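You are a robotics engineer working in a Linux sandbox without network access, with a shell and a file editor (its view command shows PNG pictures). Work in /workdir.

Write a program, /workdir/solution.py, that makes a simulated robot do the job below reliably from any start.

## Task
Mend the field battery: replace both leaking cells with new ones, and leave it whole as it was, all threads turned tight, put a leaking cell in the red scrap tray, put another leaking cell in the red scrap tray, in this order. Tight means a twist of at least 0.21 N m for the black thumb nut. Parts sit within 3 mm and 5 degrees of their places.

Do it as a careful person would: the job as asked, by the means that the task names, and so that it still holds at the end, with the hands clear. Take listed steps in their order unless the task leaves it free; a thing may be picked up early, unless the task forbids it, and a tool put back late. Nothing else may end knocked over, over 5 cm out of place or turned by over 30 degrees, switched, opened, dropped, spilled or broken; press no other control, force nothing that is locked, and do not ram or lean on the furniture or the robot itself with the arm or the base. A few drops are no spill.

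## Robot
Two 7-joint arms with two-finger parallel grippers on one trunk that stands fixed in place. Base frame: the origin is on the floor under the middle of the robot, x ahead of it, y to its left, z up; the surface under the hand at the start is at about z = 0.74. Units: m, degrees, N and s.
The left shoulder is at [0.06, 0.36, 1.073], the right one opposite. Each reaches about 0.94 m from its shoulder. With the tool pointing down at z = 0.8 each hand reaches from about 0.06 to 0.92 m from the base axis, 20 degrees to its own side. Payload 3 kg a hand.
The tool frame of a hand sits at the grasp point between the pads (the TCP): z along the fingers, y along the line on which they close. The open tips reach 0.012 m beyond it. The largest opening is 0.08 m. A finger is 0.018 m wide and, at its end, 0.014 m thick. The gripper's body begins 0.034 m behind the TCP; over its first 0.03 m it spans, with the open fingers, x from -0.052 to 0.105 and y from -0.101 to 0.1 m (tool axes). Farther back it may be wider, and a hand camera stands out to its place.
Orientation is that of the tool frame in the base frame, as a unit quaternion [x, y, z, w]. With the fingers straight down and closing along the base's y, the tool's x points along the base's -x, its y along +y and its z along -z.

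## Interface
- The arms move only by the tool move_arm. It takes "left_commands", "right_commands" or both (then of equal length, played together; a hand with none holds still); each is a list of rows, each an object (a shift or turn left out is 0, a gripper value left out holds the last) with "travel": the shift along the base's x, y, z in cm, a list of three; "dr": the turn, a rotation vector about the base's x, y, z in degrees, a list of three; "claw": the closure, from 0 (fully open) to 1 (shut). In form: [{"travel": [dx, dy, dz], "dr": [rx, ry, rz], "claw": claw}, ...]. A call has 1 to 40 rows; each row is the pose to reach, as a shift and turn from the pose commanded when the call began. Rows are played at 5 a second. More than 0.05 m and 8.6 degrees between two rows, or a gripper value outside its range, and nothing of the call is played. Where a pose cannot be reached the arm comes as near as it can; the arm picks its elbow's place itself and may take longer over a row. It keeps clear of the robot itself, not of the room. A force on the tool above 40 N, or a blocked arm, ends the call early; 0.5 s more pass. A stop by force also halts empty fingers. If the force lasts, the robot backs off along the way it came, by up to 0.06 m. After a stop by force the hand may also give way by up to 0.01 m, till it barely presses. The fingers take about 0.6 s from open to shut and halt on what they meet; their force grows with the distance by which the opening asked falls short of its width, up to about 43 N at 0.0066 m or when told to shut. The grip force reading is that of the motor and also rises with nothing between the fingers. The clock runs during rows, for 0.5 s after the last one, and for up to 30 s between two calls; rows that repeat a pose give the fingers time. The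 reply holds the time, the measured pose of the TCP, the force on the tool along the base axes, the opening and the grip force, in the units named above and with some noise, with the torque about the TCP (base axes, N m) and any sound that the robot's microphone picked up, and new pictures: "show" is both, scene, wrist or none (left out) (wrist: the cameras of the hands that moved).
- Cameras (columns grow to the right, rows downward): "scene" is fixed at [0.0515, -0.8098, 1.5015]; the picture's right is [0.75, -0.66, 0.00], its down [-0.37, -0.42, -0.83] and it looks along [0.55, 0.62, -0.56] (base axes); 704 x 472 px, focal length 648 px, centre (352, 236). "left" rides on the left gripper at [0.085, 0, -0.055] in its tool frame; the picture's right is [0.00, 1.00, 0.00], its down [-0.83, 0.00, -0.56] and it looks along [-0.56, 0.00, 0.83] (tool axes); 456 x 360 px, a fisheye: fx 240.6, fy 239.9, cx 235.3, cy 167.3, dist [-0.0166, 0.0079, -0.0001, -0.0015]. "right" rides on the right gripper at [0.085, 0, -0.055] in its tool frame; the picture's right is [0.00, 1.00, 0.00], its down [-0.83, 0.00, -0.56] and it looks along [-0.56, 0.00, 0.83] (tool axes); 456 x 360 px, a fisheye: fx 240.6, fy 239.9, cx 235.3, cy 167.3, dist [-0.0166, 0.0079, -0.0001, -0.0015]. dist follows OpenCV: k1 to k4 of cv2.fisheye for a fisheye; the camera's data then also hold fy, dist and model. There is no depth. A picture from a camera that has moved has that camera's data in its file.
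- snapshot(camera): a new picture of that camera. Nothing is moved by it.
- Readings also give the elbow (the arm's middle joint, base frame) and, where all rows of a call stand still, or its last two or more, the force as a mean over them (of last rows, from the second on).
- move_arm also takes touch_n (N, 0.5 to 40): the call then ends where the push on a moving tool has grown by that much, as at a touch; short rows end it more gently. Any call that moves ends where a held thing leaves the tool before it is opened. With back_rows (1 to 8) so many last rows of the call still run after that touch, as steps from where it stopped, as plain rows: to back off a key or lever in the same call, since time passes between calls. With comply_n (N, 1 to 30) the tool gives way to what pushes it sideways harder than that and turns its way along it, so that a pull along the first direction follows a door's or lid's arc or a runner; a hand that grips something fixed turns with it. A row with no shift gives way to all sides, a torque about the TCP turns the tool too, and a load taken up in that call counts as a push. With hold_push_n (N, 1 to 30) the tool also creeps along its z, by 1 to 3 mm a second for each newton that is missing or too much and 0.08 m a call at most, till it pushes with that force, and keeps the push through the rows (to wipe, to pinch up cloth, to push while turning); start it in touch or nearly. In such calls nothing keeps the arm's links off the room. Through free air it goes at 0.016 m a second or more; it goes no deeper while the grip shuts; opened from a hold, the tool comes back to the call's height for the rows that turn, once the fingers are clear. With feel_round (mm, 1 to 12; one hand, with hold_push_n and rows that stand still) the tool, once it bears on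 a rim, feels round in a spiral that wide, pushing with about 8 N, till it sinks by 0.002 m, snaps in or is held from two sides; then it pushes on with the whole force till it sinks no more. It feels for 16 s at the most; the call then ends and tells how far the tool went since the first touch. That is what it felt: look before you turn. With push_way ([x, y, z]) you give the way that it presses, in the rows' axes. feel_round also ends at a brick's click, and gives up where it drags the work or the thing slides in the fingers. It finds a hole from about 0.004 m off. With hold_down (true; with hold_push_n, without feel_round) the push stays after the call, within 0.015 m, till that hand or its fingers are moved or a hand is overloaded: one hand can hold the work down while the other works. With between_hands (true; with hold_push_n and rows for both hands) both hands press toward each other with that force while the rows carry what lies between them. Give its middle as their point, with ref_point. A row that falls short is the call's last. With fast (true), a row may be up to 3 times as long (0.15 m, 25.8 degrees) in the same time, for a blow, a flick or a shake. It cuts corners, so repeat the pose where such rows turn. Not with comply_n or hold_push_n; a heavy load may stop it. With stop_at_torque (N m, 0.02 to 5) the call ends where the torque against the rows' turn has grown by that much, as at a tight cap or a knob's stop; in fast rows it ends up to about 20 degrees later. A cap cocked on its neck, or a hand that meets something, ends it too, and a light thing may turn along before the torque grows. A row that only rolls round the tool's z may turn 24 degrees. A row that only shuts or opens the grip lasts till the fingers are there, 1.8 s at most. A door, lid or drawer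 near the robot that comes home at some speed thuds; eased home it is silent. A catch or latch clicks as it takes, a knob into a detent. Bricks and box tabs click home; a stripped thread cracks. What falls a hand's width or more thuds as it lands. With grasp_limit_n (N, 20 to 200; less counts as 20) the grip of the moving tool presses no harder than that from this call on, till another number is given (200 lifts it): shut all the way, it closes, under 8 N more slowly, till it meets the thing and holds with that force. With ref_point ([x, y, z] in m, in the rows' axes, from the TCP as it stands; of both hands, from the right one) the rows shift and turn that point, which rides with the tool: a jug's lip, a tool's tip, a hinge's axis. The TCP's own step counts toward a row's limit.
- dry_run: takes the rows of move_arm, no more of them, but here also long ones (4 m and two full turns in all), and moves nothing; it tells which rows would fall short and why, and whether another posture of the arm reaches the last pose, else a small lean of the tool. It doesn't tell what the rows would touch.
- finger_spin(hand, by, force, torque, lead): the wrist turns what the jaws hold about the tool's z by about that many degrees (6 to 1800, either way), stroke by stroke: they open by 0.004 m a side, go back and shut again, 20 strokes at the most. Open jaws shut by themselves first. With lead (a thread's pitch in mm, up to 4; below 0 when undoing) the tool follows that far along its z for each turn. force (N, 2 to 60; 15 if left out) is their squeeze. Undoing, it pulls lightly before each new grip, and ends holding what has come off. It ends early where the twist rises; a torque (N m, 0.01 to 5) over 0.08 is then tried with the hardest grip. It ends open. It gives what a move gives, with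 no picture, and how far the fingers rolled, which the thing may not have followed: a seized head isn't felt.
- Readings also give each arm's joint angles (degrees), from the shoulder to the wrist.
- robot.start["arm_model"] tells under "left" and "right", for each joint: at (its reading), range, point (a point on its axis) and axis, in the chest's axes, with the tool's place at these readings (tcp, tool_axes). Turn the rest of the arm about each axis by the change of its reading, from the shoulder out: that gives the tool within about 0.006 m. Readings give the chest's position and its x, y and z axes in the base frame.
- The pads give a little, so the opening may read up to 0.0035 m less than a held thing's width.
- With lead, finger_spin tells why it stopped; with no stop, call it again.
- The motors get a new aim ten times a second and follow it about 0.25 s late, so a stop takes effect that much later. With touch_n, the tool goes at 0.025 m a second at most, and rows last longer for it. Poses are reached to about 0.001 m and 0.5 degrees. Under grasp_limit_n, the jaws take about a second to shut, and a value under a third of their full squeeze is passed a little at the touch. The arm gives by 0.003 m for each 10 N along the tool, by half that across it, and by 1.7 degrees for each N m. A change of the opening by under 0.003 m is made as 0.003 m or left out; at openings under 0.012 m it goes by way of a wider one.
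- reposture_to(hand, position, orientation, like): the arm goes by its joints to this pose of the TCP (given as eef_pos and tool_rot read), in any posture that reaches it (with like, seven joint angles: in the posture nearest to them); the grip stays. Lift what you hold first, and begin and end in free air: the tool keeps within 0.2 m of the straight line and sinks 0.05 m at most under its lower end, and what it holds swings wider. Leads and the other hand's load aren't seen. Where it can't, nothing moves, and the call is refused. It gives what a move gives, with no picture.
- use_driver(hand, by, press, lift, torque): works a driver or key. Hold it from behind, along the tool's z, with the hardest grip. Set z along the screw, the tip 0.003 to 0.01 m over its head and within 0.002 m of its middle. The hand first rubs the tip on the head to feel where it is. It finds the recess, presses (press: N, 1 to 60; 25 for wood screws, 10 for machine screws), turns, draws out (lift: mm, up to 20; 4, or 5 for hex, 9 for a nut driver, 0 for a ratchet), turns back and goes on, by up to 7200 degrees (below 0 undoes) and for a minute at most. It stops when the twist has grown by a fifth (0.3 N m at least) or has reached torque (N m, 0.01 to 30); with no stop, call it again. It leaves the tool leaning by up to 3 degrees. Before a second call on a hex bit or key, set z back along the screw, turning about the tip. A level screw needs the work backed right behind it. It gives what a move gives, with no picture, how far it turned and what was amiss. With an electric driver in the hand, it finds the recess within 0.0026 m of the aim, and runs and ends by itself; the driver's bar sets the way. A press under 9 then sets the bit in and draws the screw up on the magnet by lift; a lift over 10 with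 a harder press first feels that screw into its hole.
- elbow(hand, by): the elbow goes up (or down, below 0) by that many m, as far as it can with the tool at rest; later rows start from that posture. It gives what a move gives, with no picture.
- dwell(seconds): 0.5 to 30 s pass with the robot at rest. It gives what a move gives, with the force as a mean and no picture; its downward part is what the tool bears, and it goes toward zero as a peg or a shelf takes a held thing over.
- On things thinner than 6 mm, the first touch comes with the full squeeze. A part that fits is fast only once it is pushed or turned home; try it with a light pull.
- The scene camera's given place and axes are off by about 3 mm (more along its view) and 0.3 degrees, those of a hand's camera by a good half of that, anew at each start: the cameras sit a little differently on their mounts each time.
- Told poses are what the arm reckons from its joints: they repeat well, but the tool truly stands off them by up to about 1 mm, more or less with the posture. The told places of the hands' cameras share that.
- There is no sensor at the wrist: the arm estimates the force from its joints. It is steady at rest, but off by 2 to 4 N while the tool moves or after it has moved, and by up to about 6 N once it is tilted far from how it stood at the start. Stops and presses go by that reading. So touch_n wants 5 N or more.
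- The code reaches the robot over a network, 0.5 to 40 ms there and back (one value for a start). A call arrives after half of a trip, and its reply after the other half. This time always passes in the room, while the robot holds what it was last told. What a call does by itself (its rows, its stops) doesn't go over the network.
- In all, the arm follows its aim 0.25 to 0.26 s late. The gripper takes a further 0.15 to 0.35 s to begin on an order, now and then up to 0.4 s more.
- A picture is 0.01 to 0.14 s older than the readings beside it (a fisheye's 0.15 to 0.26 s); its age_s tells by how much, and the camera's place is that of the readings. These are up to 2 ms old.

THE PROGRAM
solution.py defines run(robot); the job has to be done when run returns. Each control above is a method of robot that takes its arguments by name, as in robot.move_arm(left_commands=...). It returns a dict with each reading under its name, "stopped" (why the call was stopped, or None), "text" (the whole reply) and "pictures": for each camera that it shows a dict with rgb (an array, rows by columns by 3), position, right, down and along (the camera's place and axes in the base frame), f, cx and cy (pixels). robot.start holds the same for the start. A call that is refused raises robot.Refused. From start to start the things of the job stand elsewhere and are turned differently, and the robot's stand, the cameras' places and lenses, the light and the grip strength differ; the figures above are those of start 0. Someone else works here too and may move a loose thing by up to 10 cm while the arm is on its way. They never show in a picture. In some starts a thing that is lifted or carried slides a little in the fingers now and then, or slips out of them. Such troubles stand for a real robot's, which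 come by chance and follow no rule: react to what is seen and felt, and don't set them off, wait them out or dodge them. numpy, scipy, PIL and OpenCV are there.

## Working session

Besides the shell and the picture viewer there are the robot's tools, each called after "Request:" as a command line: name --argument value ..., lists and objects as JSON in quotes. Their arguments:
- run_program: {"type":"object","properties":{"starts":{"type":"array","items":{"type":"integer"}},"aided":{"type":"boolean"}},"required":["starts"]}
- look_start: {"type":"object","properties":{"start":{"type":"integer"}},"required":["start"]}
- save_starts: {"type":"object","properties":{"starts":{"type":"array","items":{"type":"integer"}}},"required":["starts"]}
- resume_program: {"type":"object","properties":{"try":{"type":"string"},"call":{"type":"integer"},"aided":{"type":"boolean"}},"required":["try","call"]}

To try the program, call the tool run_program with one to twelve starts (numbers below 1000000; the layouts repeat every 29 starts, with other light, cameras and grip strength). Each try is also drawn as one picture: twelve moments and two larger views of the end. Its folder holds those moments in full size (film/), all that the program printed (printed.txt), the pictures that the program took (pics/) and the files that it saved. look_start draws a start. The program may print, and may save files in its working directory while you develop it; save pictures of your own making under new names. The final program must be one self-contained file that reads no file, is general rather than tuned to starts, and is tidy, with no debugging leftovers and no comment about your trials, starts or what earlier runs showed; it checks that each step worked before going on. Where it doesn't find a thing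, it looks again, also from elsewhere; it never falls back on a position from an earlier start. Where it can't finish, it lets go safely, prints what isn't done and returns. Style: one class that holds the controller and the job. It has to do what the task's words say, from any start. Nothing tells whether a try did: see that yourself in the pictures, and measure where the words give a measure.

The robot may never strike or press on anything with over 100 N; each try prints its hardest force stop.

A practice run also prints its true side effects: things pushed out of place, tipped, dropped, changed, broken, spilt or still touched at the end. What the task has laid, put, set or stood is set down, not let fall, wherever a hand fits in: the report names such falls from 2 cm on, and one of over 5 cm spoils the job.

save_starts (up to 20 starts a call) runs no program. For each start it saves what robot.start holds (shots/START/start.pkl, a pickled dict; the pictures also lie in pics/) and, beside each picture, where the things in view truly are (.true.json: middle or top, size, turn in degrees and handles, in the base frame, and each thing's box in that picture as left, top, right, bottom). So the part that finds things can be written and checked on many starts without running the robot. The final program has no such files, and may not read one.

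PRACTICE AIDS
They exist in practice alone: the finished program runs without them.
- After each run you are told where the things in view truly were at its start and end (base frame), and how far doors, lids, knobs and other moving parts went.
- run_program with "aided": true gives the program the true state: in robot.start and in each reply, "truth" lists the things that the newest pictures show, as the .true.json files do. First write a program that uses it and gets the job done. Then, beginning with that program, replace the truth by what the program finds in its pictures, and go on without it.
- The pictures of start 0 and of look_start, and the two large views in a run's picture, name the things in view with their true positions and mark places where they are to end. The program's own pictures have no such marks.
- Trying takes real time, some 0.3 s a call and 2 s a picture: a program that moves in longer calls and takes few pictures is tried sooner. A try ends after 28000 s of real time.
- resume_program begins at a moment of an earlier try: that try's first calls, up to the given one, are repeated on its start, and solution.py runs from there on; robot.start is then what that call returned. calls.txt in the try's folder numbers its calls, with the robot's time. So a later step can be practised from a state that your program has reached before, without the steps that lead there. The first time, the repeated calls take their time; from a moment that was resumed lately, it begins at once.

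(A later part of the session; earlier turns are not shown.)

```bash
cd /workdir && cat src/d_job.py | head -520
```

```text
    # ------------------------------------------------------------------ keeping the model true

    def survey(self, outlooks):
        """Pictures of the whole bench, from both hands if they are free."""
        views = []
        for hand in [self.hand] if self.held else sorted(SIDES, key=lambda hand: hand != self.hand):
            self.use(hand)
            if not self.held:
                self.open_to(OPEN)
            for x, y, z, pitch in outlooks:
                self.travel((x, SIDES[hand] * y, z), (0, pitch, 0))
                views.append(self.look())
        self.map_bench(views)
        return views

    def inspect(self, pos):
        """Pictures of a place from all sides."""
        self.use(self.nearest_hand(pos))
        self.open_to(OPEN)
        views = []
        for yaw in sorted(self.yaws(0, 90, 330), reverse=bool(self.angles()[0] > WRIST_MIDDLE[self.hand])):
            above = np.array([*pos[:2], BENCH + .19]) - self.yawed(yaw) @ (.02, 0, 0)
            if self.can_reach(above, np.array([yaw, 0, 0])):
                self.travel(above, (yaw, 0, 0))
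                views.append(self.look())
        return views

    def find(self, groups, views, within=None, near=None):
        """Finds each group in the views, or else in further ones from other places."""
        looked_further = False
        for group in groups:
            while not self.search(views, group, self.bench_top() if within is None else within, near=near):
                if looked_further:
                    raise RuntimeError(f"the {group[0].kind} is nowhere to be seen")
                views, looked_further = views + self.survey(MORE_OUTLOOKS), True
            self.things += [thing for thing in group if thing not in self.things]
        return views

    def around(self, pos, radius):
        """The part of the bench near a place where a thing can have got to."""
        return self.bench_top(8) & (np.linalg.norm(GRID[..., :2] - pos[:2], axis=-1) < radius)

    def confirm(self, views, group):
        """Fits a group where it should be; in doubt, also looks for a better fit nearby in the newest view."""
        lead = group[0]
        pos, rot = lead.pos, lead.rot
        proof = self.proof(views, group, self.slack(lead, .004, 3))
        if proof > SURE_PROOF and (lead.perched or not lead.astray):
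            return
        if proof < LEAST_PROOF:
            self.put(group, pos, rot)
        to_beat = max(proof + .08, LEAST_PROOF)
        if not self.search(views[-1:], group, self.around(pos, .16), to_beat) and proof < LEAST_PROOF:
            lead.astray = True
            raise RuntimeError(f"the {lead.kind} is not where it was")

    def check_battery(self, view, *parts):
        """Fits the battery as a whole, then the given parts, which have some play, one by one."""
        self.confirm([view], self.battery)
        for part in parts:
            if self.proof([view], [part], self.slack(part, .001, .7)) < LEAST_PROOF:
                raise RuntimeError(f"the {part.kind} is not in its place")

    def note_grip(self, thing, width):
        self.held, self.grip = thing, self.grip_on(thing, self.surface(thing, .004)[0], *self.pose(), width)

    def check_grip(self, view):
        """Measures how the held thing sits in the fingers, for it may have slid or swung."""
        thing, axes = self.held, self.yawed(self.angles()[0])
        pos, rot, fits = thing.pos, thing.rot, []
        for swing, slid in product((0, 3), (0, .004, .008, .012)):
            self.put([thing], pos - slid * UP, rot)
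            proof = self.proof([view], [thing], np.array([.0003, .0003, .003, 0, swing, .2]), axes)
            fits.append((proof - 5 * slid - .02 * swing, thing.pos, thing.rot))
        proof, thing.pos, thing.rot = max(fits, key=lambda fit: fit[0])
        self.note_grip(thing, self.grip.width)
        return proof

    def recover(self, thing):
        """After a trouble: frees the hand and finds out where everything is now."""
        scene = thing.pos
        if self.held:
            self.rise()
            self.park(scene)
        self.open_to(max(self.width(), PARTS[thing.kind].width + .016))
        self.rise()
        views = self.inspect(scene) + self.survey(OUTLOOKS)
        if thing in self.battery:
            self.battery.remove(thing)
        self.things.remove(thing)
        try:
            for group in [self.battery] + [[other] for other in self.things if other not in self.battery]:
                lead, pos, rot = group[0], group[0].pos, group[0].rot
                if self.proof(self.nearest_views(views, pos), group, self.slack(lead, .003, 3)) < LEAST_PROOF:
                    self.put(group, pos, rot)
                    self.search(views, group, self.around(pos, .16))
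        finally:
            self.things.append(thing)
        self.locate(thing, views)
        if not self.parts("bar") and abs((scene - self.battery[0].pos) @ self.battery[0].rot[:, 1]) < .1:
            for link in self.parts("link"):
                if link is not thing and not self.locate(link, views):
                    self.knocked_off.append(link)

    def locate(self, part, views):
        """Finds a part that may have fallen, and tells whether it is in its place on the battery."""
        if part in self.battery:
            self.battery.remove(part)
        seated = self.fit_in_seat(part, views)
        part.astray = not seated
        if seated:
            self.battery.append(part)
        else:
            self.find([[part]], views, self.around(part.pos, .6), near=part.pos)
        return seated

    def fit_in_seat(self, thing, views):
        """Moves a part into its seat if the views show it there, and tells whether they do."""
        if thing.seat is None or any(part.seat == thing.seat and PARTS[part.kind] is PARTS[thing.kind]
                                     for part in self.battery[1:]):
            return False
        pos, rot, place = thing.pos, thing.rot, self.seat_place(thing)
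        if np.linalg.norm((pos - place)[:2]) < .06:
            thing.perched, fits = True, []
            for lower in (0, .0075) if thing.kind == "nut" else (0,):
                self.put([thing], place - lower * UP, self.battery[0].rot @ (LEVEL if rot[2, 2] > 0 else FLIPPED))
                proof = self.proof(self.nearest_views(views, place), [thing], self.slack(thing, .002, 2))
                fits.append((proof, thing.pos, thing.rot))
            proof, thing.pos, thing.rot = max(fits, key=lambda fit: fit[0])
            if LEAST_PROOF < proof < GOOD_PROOF:
                self.search(views, [thing], self.around(place, .06), proof - PERCHED_DOUBT / 2, near=place)
            off = thing.pos - place
            if proof > .4 and max(np.linalg.norm(off[:2]), off[2]) < .003 and abs(thing.rot[2, 2]) > .997:
                self.settle(thing, BENCH)
                thing.pos, thing.perched = place + min(off[2], 0) * UP * (thing.kind == "nut"), False
                return True
        self.put([thing], pos, rot)
        return False

    # ------------------------------------------------------------------ taking and putting

    def stays(self, thing, views, limit):
        """Fits a thing to the views, and tells whether it lies about as it was thought to."""
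        pos, rot = thing.pos, thing.rot
        if thing in self.battery:
            self.check_battery(views[-1], thing)
        else:
            self.confirm(views, [thing])
        turned = 0 if self.round_from_above(thing) else np.linalg.norm(thing.rot[:, 0] - rot[:, 0])
        return np.linalg.norm(thing.pos - pos) < limit and max(turned, np.linalg.norm(thing.rot[:, 2] - rot[:, 2])) < .25

    def overlook(self, bar):
        """Finds the bar in a picture that shows both its ends, which those from close by do not."""
        yaw = min(self.yaws(self.heading(bar.rot[:, 1]), 180), key=abs)
        self.travel(np.array([*bar.pos[:2], BENCH + .2]), (yaw, 0, 0))
        bar.astray = True
        self.confirm([self.look()], [bar])

    def drag(self, bar):
        """Hooks the fingertips into two of the bar's holes and draws it away from what it lies beside."""
        obstacles = self.obstacles(bar)
        offsets = obstacles[obstacles[:, 2] > BENCH + .03] - bar.pos
        way = -bar.rot[:, 1] * np.sign(offsets[np.linalg.norm(offsets, axis=1).argmin()] @ bar.rot[:, 1])
        angles, opening = np.array([self.yaws(self.heading(-way), 360, 360)[0], -22, 0]), LINKS[-1] - .014
        middle = bar.pos + .005 * way - self.tool(angles) @ GRIPPER_CORNERS[-1]
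        tcp = max((middle + bar.rot[:, 0] * hole / 2 for hole in LINKS[::2]),
                  key=lambda tcp: self.clearance(obstacles, tcp, angles, opening))
        self.travel(tcp, angles)
        self.open_to(opening)
        self.go(tcp + .012 * UP, angles, touch=8)
        self.lift(-.016, touch=6, pace=.0015)
        self.go(self.pose()[0] + .08 * way, touch=20)
        self.lift(.02)
        bar.pos = bar.pos + .08 * way

    def reach(self, thing):
        """Brings the open fingers round a thing, after a look from above and another from close by."""
        def approach(above):
            self.failed_grasps = failed + [grasp.angles]
            turn = 0 if self.round_from_above(thing) else self.heading((thing.rot @ rot.T)[:, 0])
            goal = thing.pos + self.yawed(turn) @ (grasp.tcp - pos) + above * UP
            angles = grasp.angles + (turn, 0, 0)
            if above:
                self.go(np.array([*goal[:2], self.pose()[0][2]]), angles)
            if self.go(goal, angles, touch=8) and self.pose()[0][2] > goal[2] + .004:
                raise RuntimeError(f"something is in the way to the {thing.kind}")

        failed = self.failed_grasps
        if thing.kind == "bar" and thing not in self.battery:
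            self.overlook(thing)
        for _ in range(5):
            self.failed_grasps = failed
            self.rise()
            grasp, pos, rot = self.choose_grasp(thing), thing.pos, thing.rot
            if grasp.gap < .002 and thing.kind == "bar" and thing.pos[2] < BENCH + .009:
                self.drag(thing)
                raise RuntimeError("the bar had to be drawn clear first")
            self.travel(grasp.tcp + .06 * UP, grasp.angles)
            self.open_to(grasp.opening)
            views = [self.look()]
            if self.stays(thing, views, .012):
                approach(.028)
                if self.stays(thing, views + [self.look()], .006):
                    break
        else:
            raise RuntimeError(f"the {thing.kind} keeps moving")
        approach(0)
        return grasp

    def take(self, thing):
        grasp = self.reach(thing)
        if thing.kind == "nut" and thing in self.battery:
            self.unscrew(thing)
        self.shut()
        self.hold(thing, grasp.width)

    def hold(self, thing, width):
        """Checks that the shut fingers hold the thing, notes how, and lifts it."""
        if abs(self.width() - width) > .004:
            raise RuntimeError(f"the fingers missed the {thing.kind}")
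        tcp, tool = self.pose()
        closing = tool[:, 1] @ thing.rot
        if abs(closing[2]) > .7 or thing.kind in ("link", "bar") and width == PARTS[thing.kind].width:
            squared = np.round(closing / np.abs(closing).max() * .51)
        else:
            squared = closing * (1, 1, 0)
        thing.rot = thing.rot @ Rotation.align_vectors([closing], [squared])[0].as_matrix()
        thing.pos = thing.pos - tool[:, 1] * ((thing.pos - tcp) @ tool[:, 1])
        self.proof([self.look()], [thing], np.array([.0005, .0003, .0005, 0, 0, .3]), self.yawed(self.angles()[0]))
        thing.astray = thing.perched = False
        self.failed_grasps = []
        self.note_grip(thing, width)
        if thing in self.battery:
            self.battery.remove(thing)
        if self.lift(PARTS[thing.kind].sink + .004, touch=25):
            raise RuntimeError(f"the {thing.kind} does not come free")
        self.rise()

    def let_go(self):
        """Opens the fingers, draws the hand up and takes a picture of what it left."""
        self.open_to(self.grip.width + .016)
        self.lift(.03)
        return self.look()

    def set_down(self, spot, yaw):
        """Lowers the held thing till it rests on a level surface at a spot, and lets go."""
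        thing, (tcp, angles) = self.held, self.landing_pose(spot, yaw)
        touched = self.go(tcp + .008 * UP, angles, touch=8) or self.lift(-.022, touch=6, pace=.0015)
        if not touched or self.pose()[0][2] > tcp[2] + .015:
            self.shunned.append(spot[None])
            raise RuntimeError(f"the {thing.kind} does not come to rest where it should")
        thing.astray = self.grip.tilt > 10
        self.settle(thing, spot[2])
        self.confirm([self.let_go()], [thing])

    def settle(self, thing, floor):
        """Notes that a thing comes to rest on a level surface in the way that is nearest to how it is held."""
        rest, height, _ = min(RESTS[thing.kind], key=lambda rest: abs(rest[0][2, 2] - thing.rot[2, 2]))
        flat = 2 if abs(rest[2, 2]) < .5 else 0
        thing.rot = self.yawed(self.heading(thing.rot[:, flat]) - self.heading(rest[:, flat])) @ rest
        thing.pos = np.array([*thing.pos[:2], floor + height])

    def park(self, goal):
        spot, yaw = self.parking_spot(goal)
        self.travel(*self.landing_pose(spot, yaw))
        self.check_grip(self.look())
        self.set_down(spot, yaw)

    def seat_place(self, thing):
        """Where a part belongs; a link belongs midway over its two cells."""
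        holder = self.battery[0]
        place = holder.pos + holder.rot @ (thing.seat, 0, PARTS[thing.kind].seat)
        cells = [t.pos for t in self.battery if "cell" in t.kind and abs(t.seat - thing.seat) < .03]
        if thing.kind == "link":
            place[:2] = np.mean(cells + [place], 0)[:2]
        return place

    def seat(self):
        """Puts the held part in its place on the battery."""
        thing = self.held
        part, across = PARTS[thing.kind], self.battery[0].rot[:, 1]
        aside = -.07 * across * np.sign(across[0]) * (thing.kind == "bar")    # the bar hides what is right below it

        def aim(above, off=0, turn=0):
            yaw = self.across_battery() + turn
            if thing.kind in ("link", "bar"):
                yaw -= (self.heading(thing.rot[:, 0]) - self.angles()[0] + 90) % 180 - 90
            return self.carrying_pose(self.seat_place(thing) + above * UP + off, yaw)

        def check():
            view = self.look()
            self.check_grip(view)
            self.check_battery(view)
            if not self.grip.ready:
                raise RuntimeError(f"the {thing.kind} has swung in the fingers")

        def gap():
            return thing.pos[2] - self.seat_place(thing)[2]

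        self.travel(*aim(0, aside))
        check()
        self.travel(*aim(0, aside))
        for attempt, (along, sideways, turn) in enumerate(NUDGES * (thing.kind == "bar")):
            if self.go(*aim(part.sink + .006, aside), touch=8) and gap() > part.sink + .012:
                raise RuntimeError(f"something is in the way of the {thing.kind}")
            check()
            self.go(*aim(part.sink + .005, self.battery[0].rot @ (along, sideways, 0), turn), touch=8)
            self.lift(-part.sink - .01, touch=6, pace=.002)
            if gap() > .0025 and attempt and thing.kind != "bar":
                self.play([{}] * 3, hold_push_n=8, feel_round=3)
            if gap() < .0025:
                break
            self.lift(part.sink + .006 - gap())
        else:
            raise RuntimeError(f"the {thing.kind} does not go into its place")
        self.settle(thing, BENCH)
        thing.pos = self.seat_place(thing)
        self.battery.append(thing)
        self.check_battery(self.let_go(), thing)

    def scrap(self, tray):
        """Looks at the tray from beside it, and stands the held cell in it, clear of its walls and contents."""
        thing = self.held
        for _ in range(3):
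            was, away = tray.pos, self.heading(thing.pos - tray.pos)
            yaw = min(self.yaws(away + 90, 180), key=lambda yaw: abs(yaw - self.angles()[0]))
            self.travel(tray.pos + self.yawed(away) @ (.11, 0, .16), (yaw, 0, 0))
            view = self.look()
            self.check_grip(view)
            self.confirm([view], [tray])
            if np.linalg.norm(tray.pos - was) < .02:
                break
        inside = [t.pos for t in self.things if t.kind == "leaking cell" and t is not thing and self.in_tray(t, tray)]
        spots = [tray.pos + tray.rot @ (x, 0, TRAY_FLOOR) for x in (-.027, .027)]
        spot = max(spots, key=lambda spot: min([np.linalg.norm(spot - pos) for pos in inside], default=1))
        yaw = self.landing_yaw(spot, self.yaws(), self.obstacles(thing), -.004)
        if yaw is None:
            raise RuntimeError("there is no room for the hand over the tray")
        self.travel(self.pose()[0], self.landing_pose(spot, yaw)[1])
        self.go(*self.landing_pose(spot + .08 * UP, yaw))
        self.set_down(spot, yaw)
        if not self.in_tray(thing, tray):
            raise RuntimeError("the leaking cell is not in the tray")

    @staticmethod
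    def in_tray(thing, tray):
        return bool((np.abs((thing.pos - tray.pos) @ tray.rot) < (.052, .042, .03)).all())

    def persist(self, thing, step):
        """Repeats a step till it is done with a thing. After each trouble it finds out where everything is."""
        troubled = False
        for _ in range(12):
            try:
                if troubled:
                    self.recover(thing)
                troubled = False
                if step():
                    return
            except RuntimeError as trouble:
                print(f"Trouble: {trouble}.")
                troubled = True
        raise TimeoutError(f"the {thing.kind} could not be put in place")

    def bring(self, thing, goal, deliver=None):
        """Takes a thing and delivers it, or else parks it upright on its way to where goal tells.

        It is parked first if it has fallen over, if it lies where only the other hand reaches,
        or if its fall has knocked a link off the battery.
        """
        def step():
            hand = self.nearest_hand(thing.pos, goal())
            direct = max(self.stretch(hand, thing.pos), self.stretch(hand, goal())) < REACH
            self.use(hand if direct else self.nearest_hand(thing.pos))
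            self.take(thing)
            if deliver and direct and self.grip.ready and not self.knocked_off:
                deliver()
                return True
            self.park(goal())
            while self.knocked_off:
                self.install(self.knocked_off.pop())
            return not deliver and abs(thing.rot[2, 2]) > .9

        self.persist(thing, step)

    def install(self, part):
        def deliver():
            self.seat()
            if part.kind == "nut":
                self.run_down(part)

        self.bring(part, lambda: self.seat_place(part), deliver)

    # ------------------------------------------------------------------ the thumb nuts

    def stroke(self, nut, way, force):
        """Turns a nut by one stroke of the wrist: way is 1 to undo it, -1 to do it up."""
        self.wind_back(nut, way)
        self.shut(force)
        if abs(self.width() - PARTS["nut"].width) > .004:
            raise RuntimeError("the fingers missed the nut")
        rise = way * STROKE / 360 * THREAD_PITCH
        self.twist(way * STROKE, rise)
        nut.pos = nut.pos + rise * UP

    def wind_back(self, nut, way):
        """Brings the open fingers round the nut to where a stroke begins."""
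        if self.width() < PARTS["nut"].width + .008:
            self.open_to(PARTS["nut"].width + .012)
        yaw = WRIST_MIDDLE[self.hand] - way * STROKE / 2
        self.twist(yaw - self.angles()[0])
        self.go(nut.pos + PARTS["nut"].grasp * UP, np.array([yaw, 0, 0]))

    def unscrew(self, nut):
        """Spins a nut up its stud till it is off the thread and between the fingers."""
        top = self.seat_place(nut)[2]
        while nut.pos[2] < top - .0005:
            self.stroke(nut, 1, FULL_GRIP)
        for _ in range(2):
            self.wind_back(nut, 0)
            self.receive(self.ask("finger_spin", hand=self.hand, by=-720, force=25, lead=-1000 * THREAD_PITCH))
            if "come off" in (self.state["stopped"] or ""):
                nut.pos = self.pose()[0] - PARTS["nut"].grasp * UP
                return
        self.wind_back(nut, 0)      # a nut that only rested on the thread gives no such sign
        proof = self.proof([self.look()], [nut], np.array([.0005, .0005, .003, 0, 0, 0]))
        if proof < SURE_PROOF or nut.pos[2] < top - .002:
            raise RuntimeError("the nut does not come off its stud")

    def twist_felt(self):
        """Turns a nut on in short steps, till the fingers slip on it if it is home, and returns the peak twist."""
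        self.shut()
        twists = []
        for _ in range(8):
            self.twist(-20)
            twists.append(self.torque())
        return float(np.mean(sorted(twists)[-3:]))

    def travel_left(self, nut):
        return nut.pos[2] - self.battery[0].pos[2] - NUT_HOME

    def run_down(self, nut):
        """Spins a nut down till it is just short of the bar. Running freely, it gives the torque reading's zero."""
        torques = []
        self.go(nut.pos + PARTS["nut"].grasp * UP, touch=8)
        while self.travel_left(nut) > STROKE / 360 * THREAD_PITCH:
            self.stroke(nut, -1, 20)
            torques.append(self.torque())
        self.idling[nut.seat] = self.hand, np.median(torques)
        self.check_battery(self.let_go(), nut)

    def tighten(self, nut):
        """Turns a nut that has been run down till it has twice borne the full twist."""
        if nut not in self.battery or self.travel_left(nut) > .003:
            self.install(nut)
        hand, zero = self.idling[nut.seat]
        self.use(hand)
        self.reach(nut)
        twists = np.zeros(0)
        while len(twists) < 9 and np.sum(twists > TIGHT) < 2:
            self.wind_back(nut, -1)
            twists = np.append(twists, self.twist_felt() - zero)
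        nut.pos, self.failed_grasps = nut.pos - self.travel_left(nut) * UP, []
        self.check_battery(self.let_go(), nut)
        if np.sum(twists > TIGHT) < 2:
            raise RuntimeError(f"a nut bears only {np.median(twists):.2f} N m")
        print(f"A nut is tight at {twists[-1]:.2f} N m.")
        return True

    # ------------------------------------------------------------------ the job

    def model_battery(self):
        """The whole battery, not yet placed."""
        parts = [self.thing("holder", (0, 0, 0))]
        for kind, seats in (("new cell", POCKETS), ("link", LINKS), ("bar", (0,)), ("nut", STUDS)):
            for seat in seats:
                parts.append(self.thing(kind, (seat, 0, NUT_HOME if kind == "nut" else PARTS[kind].seat)))
                parts[-1].seat = seat
        return parts

    def calibrate(self):
        """Measures where the hand's camera truly sits, from views of the battery with the wrist turned."""
        side, holder, views = SIDES[self.hand], self.battery[0], []
        outward = holder.rot[:, 0] * side * np.sign(holder.rot[1, 0])
        for out, height, turn in ((.03, .19, 0), (.11, .135, 0), (.1, .145, 90), (.08, .145, 180)):
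            self.travel(holder.pos + out * outward + height * UP, (-side * turn, 0, 0))
            views.append(self.look())
        others = [thing for thing in self.things if thing not in self.battery]
        slack = self.slack(holder, .004, 2)
        if self.refine(views, self.battery, others, slack, mount=True, reaches=(10, 8, 6, 4, 3, 2.5, 2, 2)) < .6:
            raise RuntimeError("the battery is not where it was")

    def read_cells(self):
        """Tells from the front which cells leak, and by the rings round the pockets which way up each goes."""
        holder = self.battery[0]
        self.travel(holder.pos + (-.05, 0, .135), (0, 0, 0))
        view = self.look()
        self.check_battery(view)
        angle = np.radians(np.arange(0, 360, 6))
        circle = np.c_[np.cos(angle), np.sin(angle), np.zeros(len(angle))]

        def warm(points):
            colours = self.colours_at(view, points[self.in_sight(view, points, self.things)])
            return np.sum(colours & WARM > 0) > np.sum(colours & BLUE > 0)

        for cell in self.parts("new cell"):
            foot = np.array([*cell.pos[:2], holder.pos[2]])
            cell.rot = LEVEL if warm(foot + .0205 * circle + .0325 * UP) else FLIPPED
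            if warm(np.concatenate([foot + .0165 * circle + z * UP for z in (.037, .041, .045)])):
                cell.kind, cell.solids = "leaking cell", SOLIDS["leaking cell"]

    def parts(self, kind):
        return [thing for thing in self.battery if thing.kind == kind]

    def take_stock(self):
        """Finds the battery, the tray and the spare cells. Returns the tray and the spares."""
        for hand in SIDES:
            self.hand = hand
            self.retire()
        self.battery = self.model_battery()
        loose = [self.thing(kind, (0, 0, 0)) for kind in ("tray", "new cell", "new cell")]
```

```bash
cd /workdir && sed -n 520,600p src/d_job.py; cat src/c_motion.py
```

```text
        loose = [self.thing(kind, (0, 0, 0)) for kind in ("tray", "new cell", "new cell")]
        self.find([self.battery] + [[thing] for thing in loose], self.survey(OUTLOOKS))
        self.read_cells()
        for hand in sorted(SIDES, key=lambda hand: hand != self.hand):
            self.use(hand)
            self.calibrate()
        return loose[0], loose[1:]

    def mend(self, spares):
        """Opens the battery, swaps the leaking cells and closes it again. Returns the leaking cells."""
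        leaking = self.parts("leaking cell")
        if len(leaking) != len(spares):
            raise RuntimeError(f"{len(leaking)} cells seem to leak, not {len(spares)}")
        nuts = sorted(self.parts("nut"), key=lambda nut: self.nearest_hand(nut.pos) != self.hand)
        covers = self.parts("bar") + [link for link in self.parts("link")
                                      if any(abs(cell.seat - link.seat) < .03 for cell in leaking)]
        ways_up = [np.sign(cell.rot[2, 2]) for cell in leaking]
        for part in nuts + covers:
            self.bring(part, lambda: self.seat_place(part))
        for cell in leaking:
            self.bring(cell, lambda: self.tray.pos)
        for cell, way_up in zip(leaking, ways_up):
            spare = max(spares, key=lambda spare: spare.rot[2, 2] * way_up)
            spares.remove(spare)
            spare.seat, spare.way_up = cell.seat, way_up
            self.install(spare)
        for part in covers[::-1]:
            self.install(part)
        nuts.sort(key=lambda nut: self.nearest_hand(self.seat_place(nut)) != self.hand)
        for nut in nuts:
            self.install(nut)
        for nut in nuts[::-1]:      # only now, for a nut tightened by itself tips the bar
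            self.persist(nut, lambda: self.tighten(nut))
        return leaking

    def run(self):
        to_do = ["mend the battery", "put a leaking cell in the tray", "put another leaking cell in the tray"]
        try:
            self.tray, spares = self.take_stock()
            leaking = self.mend(spares)
            to_do.pop(0)
            for cell in leaking:
                self.bring(cell, lambda: self.tray.pos, lambda: self.scrap(self.tray))
                to_do.pop(0)
        except (RuntimeError, TimeoutError) as trouble:
            print(f"Giving up: {trouble}.")
        try:
            if self.held:
                self.park(self.held.pos)
            self.retire()
        except RuntimeError as trouble:
            print(f"Trouble: {trouble}.")
        print("Not done: " + "; ".join(to_do) + "." if to_do else "The battery is mended and both cells are in the tray.")


def run(robot):
    BatteryMender(robot).run()
    # ------------------------------------------------------------------ moving the hand at work

    def pose(self):
        return (np.array(self.state[self.hand + "_eef_pos"]),
                Rotation.from_quat(self.state[self.hand + "_tool_rot"]).as_matrix())

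    def angles(self):
        """The tool's yaw, pitch and roll from straight down; the wrist joint tells the yaw's full turns."""
        angles = Rotation.from_matrix(self.pose()[1] @ TOOL_DOWN).as_euler("ZYX", degrees=True)
        wrist = SIDES[self.hand] * (self.state[self.hand + "_joint angles"][6] - 20)
        angles[0] += 360 * round((wrist - angles[0]) / 360)
        return angles

    @staticmethod
    def tool(angles):
        return Rotation.from_euler("ZYX", angles, degrees=True).as_matrix() @ TOOL_DOWN

    def width(self):
        return self.state[self.hand + "_grip_width"]

    def torque(self):
        return self.state[self.hand + "_ft_torque"][2]

    def ask(self, control, **arguments):
        try:
            return getattr(self.robot, control)(**arguments)
        except self.robot.Refused as refusal:
            raise RuntimeError(f"{control} was refused: {refusal}") from None

    def receive(self, reply):
        """Takes in a reply, and notices if the held thing has gone."""
        self.state = reply
        if self.held:
            thing, (tcp, tool) = self.held, self.pose()
            thing.pos, thing.rot = tcp + tool @ self.grip.pos, tool @ self.grip.rot
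            if self.width() < self.grip.width - .008 or "held thing" in (reply["stopped"] or ""):
                self.held, thing.astray = None, True
                raise RuntimeError(f"the {thing.kind} slipped out of the fingers")

    def play(self, rows, **options):
        self.receive(self.ask("move_arm", **{self.hand + "_commands": rows}, **options))
        return self.state["stopped"]

    def rows(self, shift, swing, count):
        """Even steps that shift the tool and change its angles, also by more than half a turn."""
        start, tool = self.angles(), self.pose()[1]
        rows, turn = [], np.zeros(3)
        for share in np.arange(1, count + 1) / count:
            short = Rotation.from_matrix(self.tool(start + swing * share) @ tool.T).as_rotvec(degrees=True)
            long = short * (1 - 360 / max(np.linalg.norm(short), 1))
            turn = min(short, long, key=lambda way: np.linalg.norm(way - turn))
            rows.append({"travel": (100 * shift * share).tolist(), "dr": turn.tolist()})
        return rows

    def go(self, pos, angles=None, touch=None, pace=.005):
        """Moves the tool to a pose. With touch (N) it goes by pace a row, and tells whether it met something."""
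        shift, swing = pos - self.pose()[0], np.zeros(3) if angles is None else angles - self.angles()
        count = int(max(np.linalg.norm(shift) / (pace if touch else .04), np.linalg.norm(swing) / 8)) + 1
        if count >= MOST_ROWS:
            return self.go(pos - shift / 2, self.angles() + swing / 2, touch, pace) or self.go(pos, angles, touch, pace)
        rows = self.rows(shift, swing, count)
        if touch:
            return bool(self.play(rows, touch_n=touch))
        if self.play(rows + rows[-1:]):
            raise RuntimeError(f"the {self.hand} arm was stopped: {self.state['stopped']}")
        return False

    def lift(self, height, **options):
        return self.go(self.pose()[0] + height * UP, **options)

    def twist(self, degrees, rise=0.0):
        """Rolls the downward tool about its own axis, anticlockwise seen from above."""
        count = int(abs(degrees) / 22) + 1
        rows = [{"travel": [0, 0, 100 * rise * k / count], "dr": [0, 0, degrees * k / count]}
                for k in range(1, count + 1)]
        if self.play(rows):
            raise RuntimeError(f"the {self.hand} wrist was stopped: {self.state['stopped']}")

    def open_to(self, opening):
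        self.held = None
        self.play([{"claw": float(np.clip(1 - opening / OPEN, 0, 1))}])

    def shut(self, force=FULL_GRIP):
        self.play([{"claw": 1.0}], grasp_limit_n=force)

    def passing_height(self, pitch=0):
        """The TCP's height at which the hand and what it holds pass over everything on the way to a pitch."""
        points = GRIPPER_CORNERS
        if self.held:
            points = np.r_[points, self.grip.points]
        return SAFE_HEIGHT + self.depth(points, np.linspace(self.angles()[1], pitch, 9)).max()

    def rise(self, pitch=0):
        lack = self.passing_height(pitch) - self.pose()[0][2]
        if lack > .002:
            self.lift(lack)

    def travel(self, pos, angles):
        """Goes over everything to above a place, no lower than it is."""
        self.rise(angles[1])
        self.go(np.array([pos[0], pos[1], max(pos[2], self.passing_height(angles[1]))]), np.array(angles, float))

    def can_reach(self, pos, angles):
        """Whether the arm can travel to above a pose and go down to it."""
        tcp = self.pose()[0]
        above = np.array([pos[0], pos[1], self.passing_height(angles[1])])
        rows = self.rows(above - tcp, angles - self.angles(), 12)
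        rows.append({**rows[-1], "travel": (100 * (pos - tcp)).tolist()})
        return "fall short" not in self.ask("dry_run", **{self.hand + "_commands": rows})["text"]

    def retire(self):
        self.travel((.38, SIDES[self.hand] * .48, 1.02), (0, 0, 0))

    def use(self, hand):
        if self.hand not in (None, hand):
            self.retire()
        self.hand = hand

    def look(self):
        picture = self.ask("snapshot", camera=self.hand)["pictures"][self.hand]
        return self.make_view(picture, self.hand, *self.pose(), self.width())

    # ------------------------------------------------------------------ choosing hands, grasps and places

    @staticmethod
    def stretch(hand, pos):
        return np.linalg.norm(pos[..., :2] - SHOULDER * (1, SIDES[hand]), axis=-1)

    def nearest_hand(self, *places):
        return min(SIDES, key=lambda hand: max(self.stretch(hand, place) for place in places))

    @staticmethod
    def heading(direction):
        return np.degrees(np.arctan2(direction[1], direction[0]))

    def yaws(self, heading=0.0, period=15, span=STROKE):
        """The yaws within a span of the wrist that lie a whole number of periods from a heading."""
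        yaws = heading % period + np.arange(-360, 360, period)
        return yaws[np.abs(yaws - WRIST_MIDDLE[self.hand]) <= span / 2]

    def across_battery(self):
        """The yaw at which the fingers close across the battery, the camera on the hand's own side."""
        return self.yaws(self.heading(self.battery[0].rot[:, 0]), 180, 180)[0]

    def bench_top(self, gaps=14):
        """The bench as mapped, with the gaps filled that things standing on it leave."""
        return ndimage.binary_closing(np.pad(self.bare, 20), iterations=gaps)[20:-20, 20:-20]

    def obstacles(self, but):
        """Points on the known things, and on a slope over what else keeps the bench from being seen."""
        depth = ndimage.distance_transform_edt(~self.bare) * GRID_STEP
        enclosed, behind = self.bench_top(), GRID[..., 0] > self.battery[0].pos[0] + .1
        height = np.minimum(1.4 * depth, np.where(enclosed, .033, .3))
        unknown = (GRID + height[..., None] * UP)[(depth > .015) & (depth < .2) & (enclosed | behind)]
        return np.concatenate([unknown] + [self.surface(thing, .006)[0] for thing in self.things if thing is not but])

    def clearance(self, obstacles, tcp, angles, opening):
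        """The least gap between the obstacles and the hand at a pose."""
        points = (obstacles[np.linalg.norm(obstacles[:, :2] - tcp[:2], axis=1) < .25] - tcp) @ self.tool(angles)
        points[:, 1] = np.abs(points[:, 1])
        half = opening / 2
        boxes = np.array(GRIPPER_BODY + [[(-.013, half + .004, -1), (.013, half + .042, -.008)],
                                         [(-.01, half, -1), (.01, half + .016, .012)]])
        gaps = np.maximum(boxes[:, None, 0] - points, points - boxes[:, None, 1]).max(-1)
        return gaps.min(initial=1.0)

    @staticmethod
    def depth(points, pitches):
        """How far points of the tool frame reach below the TCP at each pitch."""
        angle = np.radians(pitches)
        return (np.outer(points[:, 2], np.cos(angle)) - np.outer(points[:, 0], np.sin(angle))).max(0)

    def grip_on(self, thing, points, tcp, tool, width):
        """How a thing with these surface points sits in a hand, and how that hand best sets it down.

        pitch brings it as nearly the right way up as the gripper's bulk allows; tilt is what is left.
        """
        grip = SimpleNamespace(pos=(thing.pos - tcp) @ tool, rot=tool.T @ thing.rot, width=width,
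                               points=(points - tcp) @ tool)
        pitches = np.arange(-70, 70, .25)
        upright = -self.depth(grip.rot[None, :, 2], pitches)
        tilts = np.degrees(np.arccos(np.clip(upright * thing.way_up if thing.way_up else abs(upright), -1, 1)))
        blocked = self.depth(GRIPPER_CORNERS[:-2], pitches) > self.depth(grip.points, pitches)
        best = np.argmin(tilts + .02 * abs(pitches) + 360 * blocked)
        grip.pitch, grip.tilt = pitches[best], tilts[best]
        grip.ready = abs(grip.pitch) < 10 and grip.tilt < 6 and width == PARTS[thing.kind].width
        return grip

    def pinches(self, thing):
        """The ways to pinch a thing as it lies: (point, yaws, width)."""
        part, axis = PARTS[thing.kind], thing.rot[:, 2]
        top = thing.pos + part.grasp * axis * np.sign(axis[2])
        if thing in self.battery and thing.kind != "nut":
            return [(top, [self.across_battery()], part.width)]
        if thing.kind in ("link", "bar") and abs(thing.rot[2, 1]) < .7:
            yaws = self.yaws(self.heading(thing.rot[:, 0]), 180, 350)
            if thing.kind == "link" and axis[2] < 0:    # held near one end, it can be tipped over the other
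                return [(thing.pos + along * thing.rot[:, 0] + .004 * UP, yaws, part.width) for along in (-.03, .03)]
            by_peg = [(thing.pos + .022 * axis, self.yaws(), PEG)] if thing.kind == "link" else []
            return [(top, yaws, part.width)] + by_peg
        if abs(axis[2]) > .8:
            return [(top, self.yaws(), part.width)]
        return [(thing.pos + along * axis + .002 * UP, self.yaws(self.heading(axis) + turn, 180, 350), width)
                for along, turn, width in part.lying]

    def choose_grasp(self, thing):
        """The best grasp within reach: one with room for the hand that lets the thing be carried upright."""
        obstacles, points, now = self.obstacles(thing), self.surface(thing, .006)[0], self.angles()[0]
        obstacles = obstacles[np.linalg.norm(obstacles - thing.pos, axis=1) < .25]
        choices = []
        for pitch in sorted(range(-40, 50, 5), key=abs):
            for point, yaws, width in self.pinches(thing):
                for yaw, (higher, spare) in product(yaws, ((0, .024), (0, .012), (.004, .024))):
                    tcp, angles, opening = point + higher * UP, np.array([yaw, pitch, 0]), min(width + spare, OPEN)
                    if tcp[2] - self.depth(GRIPPER_CORNERS, pitch)[0] < BENCH:
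                        continue
                    gap = self.clearance(obstacles, tcp, angles, opening)
                    grip = self.grip_on(thing, points, tcp, self.tool(angles), width)
                    failures = sum(np.abs(angles - failed).max() < 12 for failed in self.failed_grasps)
                    merit = (min(gap, .025) + 20 * min(gap, .002) + .02 * (grip.ready - failures)
                             - 1e-3 * max(grip.tilt, 4)
                             - 3e-5 * abs(yaw - now) - 4e-5 * abs(yaw - WRIST_MIDDLE[self.hand])
                             - 1e-4 * (abs(pitch) + abs(grip.pitch)) - .004 * (spare < .02) - 2 * higher)
                    choices.append(SimpleNamespace(merit=merit, tcp=tcp, angles=angles, opening=opening,
                                                   width=width, gap=gap,
                                                   easy=grip.ready and gap > .004 and not failures))
            if thing in self.battery or any(choice.easy for choice in choices):
                break
        tried = set()
        for choice in sorted(choices, key=lambda choice: -choice.merit):
            way = choice.angles[0], choice.angles[1] // 20
            if way not in tried and len(tried) < 16 and self.can_reach(choice.tcp, choice.angles):
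                return choice
            tried.add(way)
        raise RuntimeError(f"the {thing.kind} is out of reach")

    def carrying_pose(self, pos, yaw):
        """The tool's place and angles that hold the held thing at a place, as upright as can be."""
        angles = np.array([yaw, self.grip.pitch, 0])
        return pos - self.tool(angles) @ self.grip.pos, angles

    def landing_pose(self, spot, yaw):
        """The same for the held thing just touching a level surface at a spot."""
        tcp, angles = self.carrying_pose(spot, yaw)
        tcp[2] = spot[2] + self.depth(self.grip.points, angles[1])[0]
        return tcp, angles

    def landing_yaw(self, spot, yaws, obstacles, room):
        """Of these yaws, the handiest at which the hand has room to set its load down at a spot, if any."""
        now, choices = self.angles()[0], []
        for yaw in yaws:
            gap = self.clearance(obstacles, *self.landing_pose(spot, yaw), self.grip.width + .024)
            if gap > room:
                choices.append((3e-5 * abs(yaw - now) + 4e-5 * abs(yaw - WRIST_MIDDLE[self.hand]) - min(gap, .025), yaw))
        return next((yaw for _, yaw in sorted(choices) if self.can_reach(*self.landing_pose(spot, yaw))), None)

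    def parking_spot(self, goal):
        """The nearest bare place for the held thing that leaves room to take every loose thing again."""
        thing = self.held
        room = ndimage.distance_transform_edt(self.bare) * GRID_STEP
        inland = ndimage.distance_transform_edt(self.bench_top()) * GRID_STEP
        obstacles, holder = self.obstacles(thing), self.battery[0]
        others = cKDTree(np.concatenate([self.surface(t, .01)[0] for t in self.things if t is not thing]
                                        + self.shunned)[:, :2])
        footprint = (self.surface(thing, .02)[0] - thing.pos)[:, :2]
        low = [t for t in self.things if t.kind in ("nut", "link", "bar") and t not in self.battery + [thing]]
        spots = GRID[::2, ::2][self.bare[::2, ::2]]
        spots = spots[np.maximum(self.stretch(self.hand, spots), self.stretch(self.nearest_hand(goal), spots)) < .72]
        way = np.linalg.norm((spots - thing.pos)[:, :2], axis=1) + np.linalg.norm((spots - goal)[:, :2], axis=1)
        spots = spots[np.argsort(way + .3 * (spots[:, 0] > holder.pos[0] - .08))]
        tall = "cell" in thing.kind
        margin = .07 if tall else .045 if self.grip.ready else .09
        yaws = [self.angles()[0]] if thing.kind in ("link", "bar") and self.grip.ready else self.yaws(period=45)
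        for ease in (1, .75, .5):
            for spot in spots:
                rim = spot[:2] + footprint
                cells = self.cell(rim)
                if (room[cells].min() < .03 * ease or inland[cells].min() < .09 * ease
                        or others.query(rim)[0].min() < margin * ease
                        or tall and any(np.linalg.norm((t.pos - spot)[:2]) < .12 + .03 * ease for t in low)):
                    continue
                yaw = self.landing_yaw(spot, yaws, obstacles, .02 * ease)
                if yaw is not None:
                    return spot, yaw
        raise RuntimeError(f"there is no room to put the {thing.kind} down")
```

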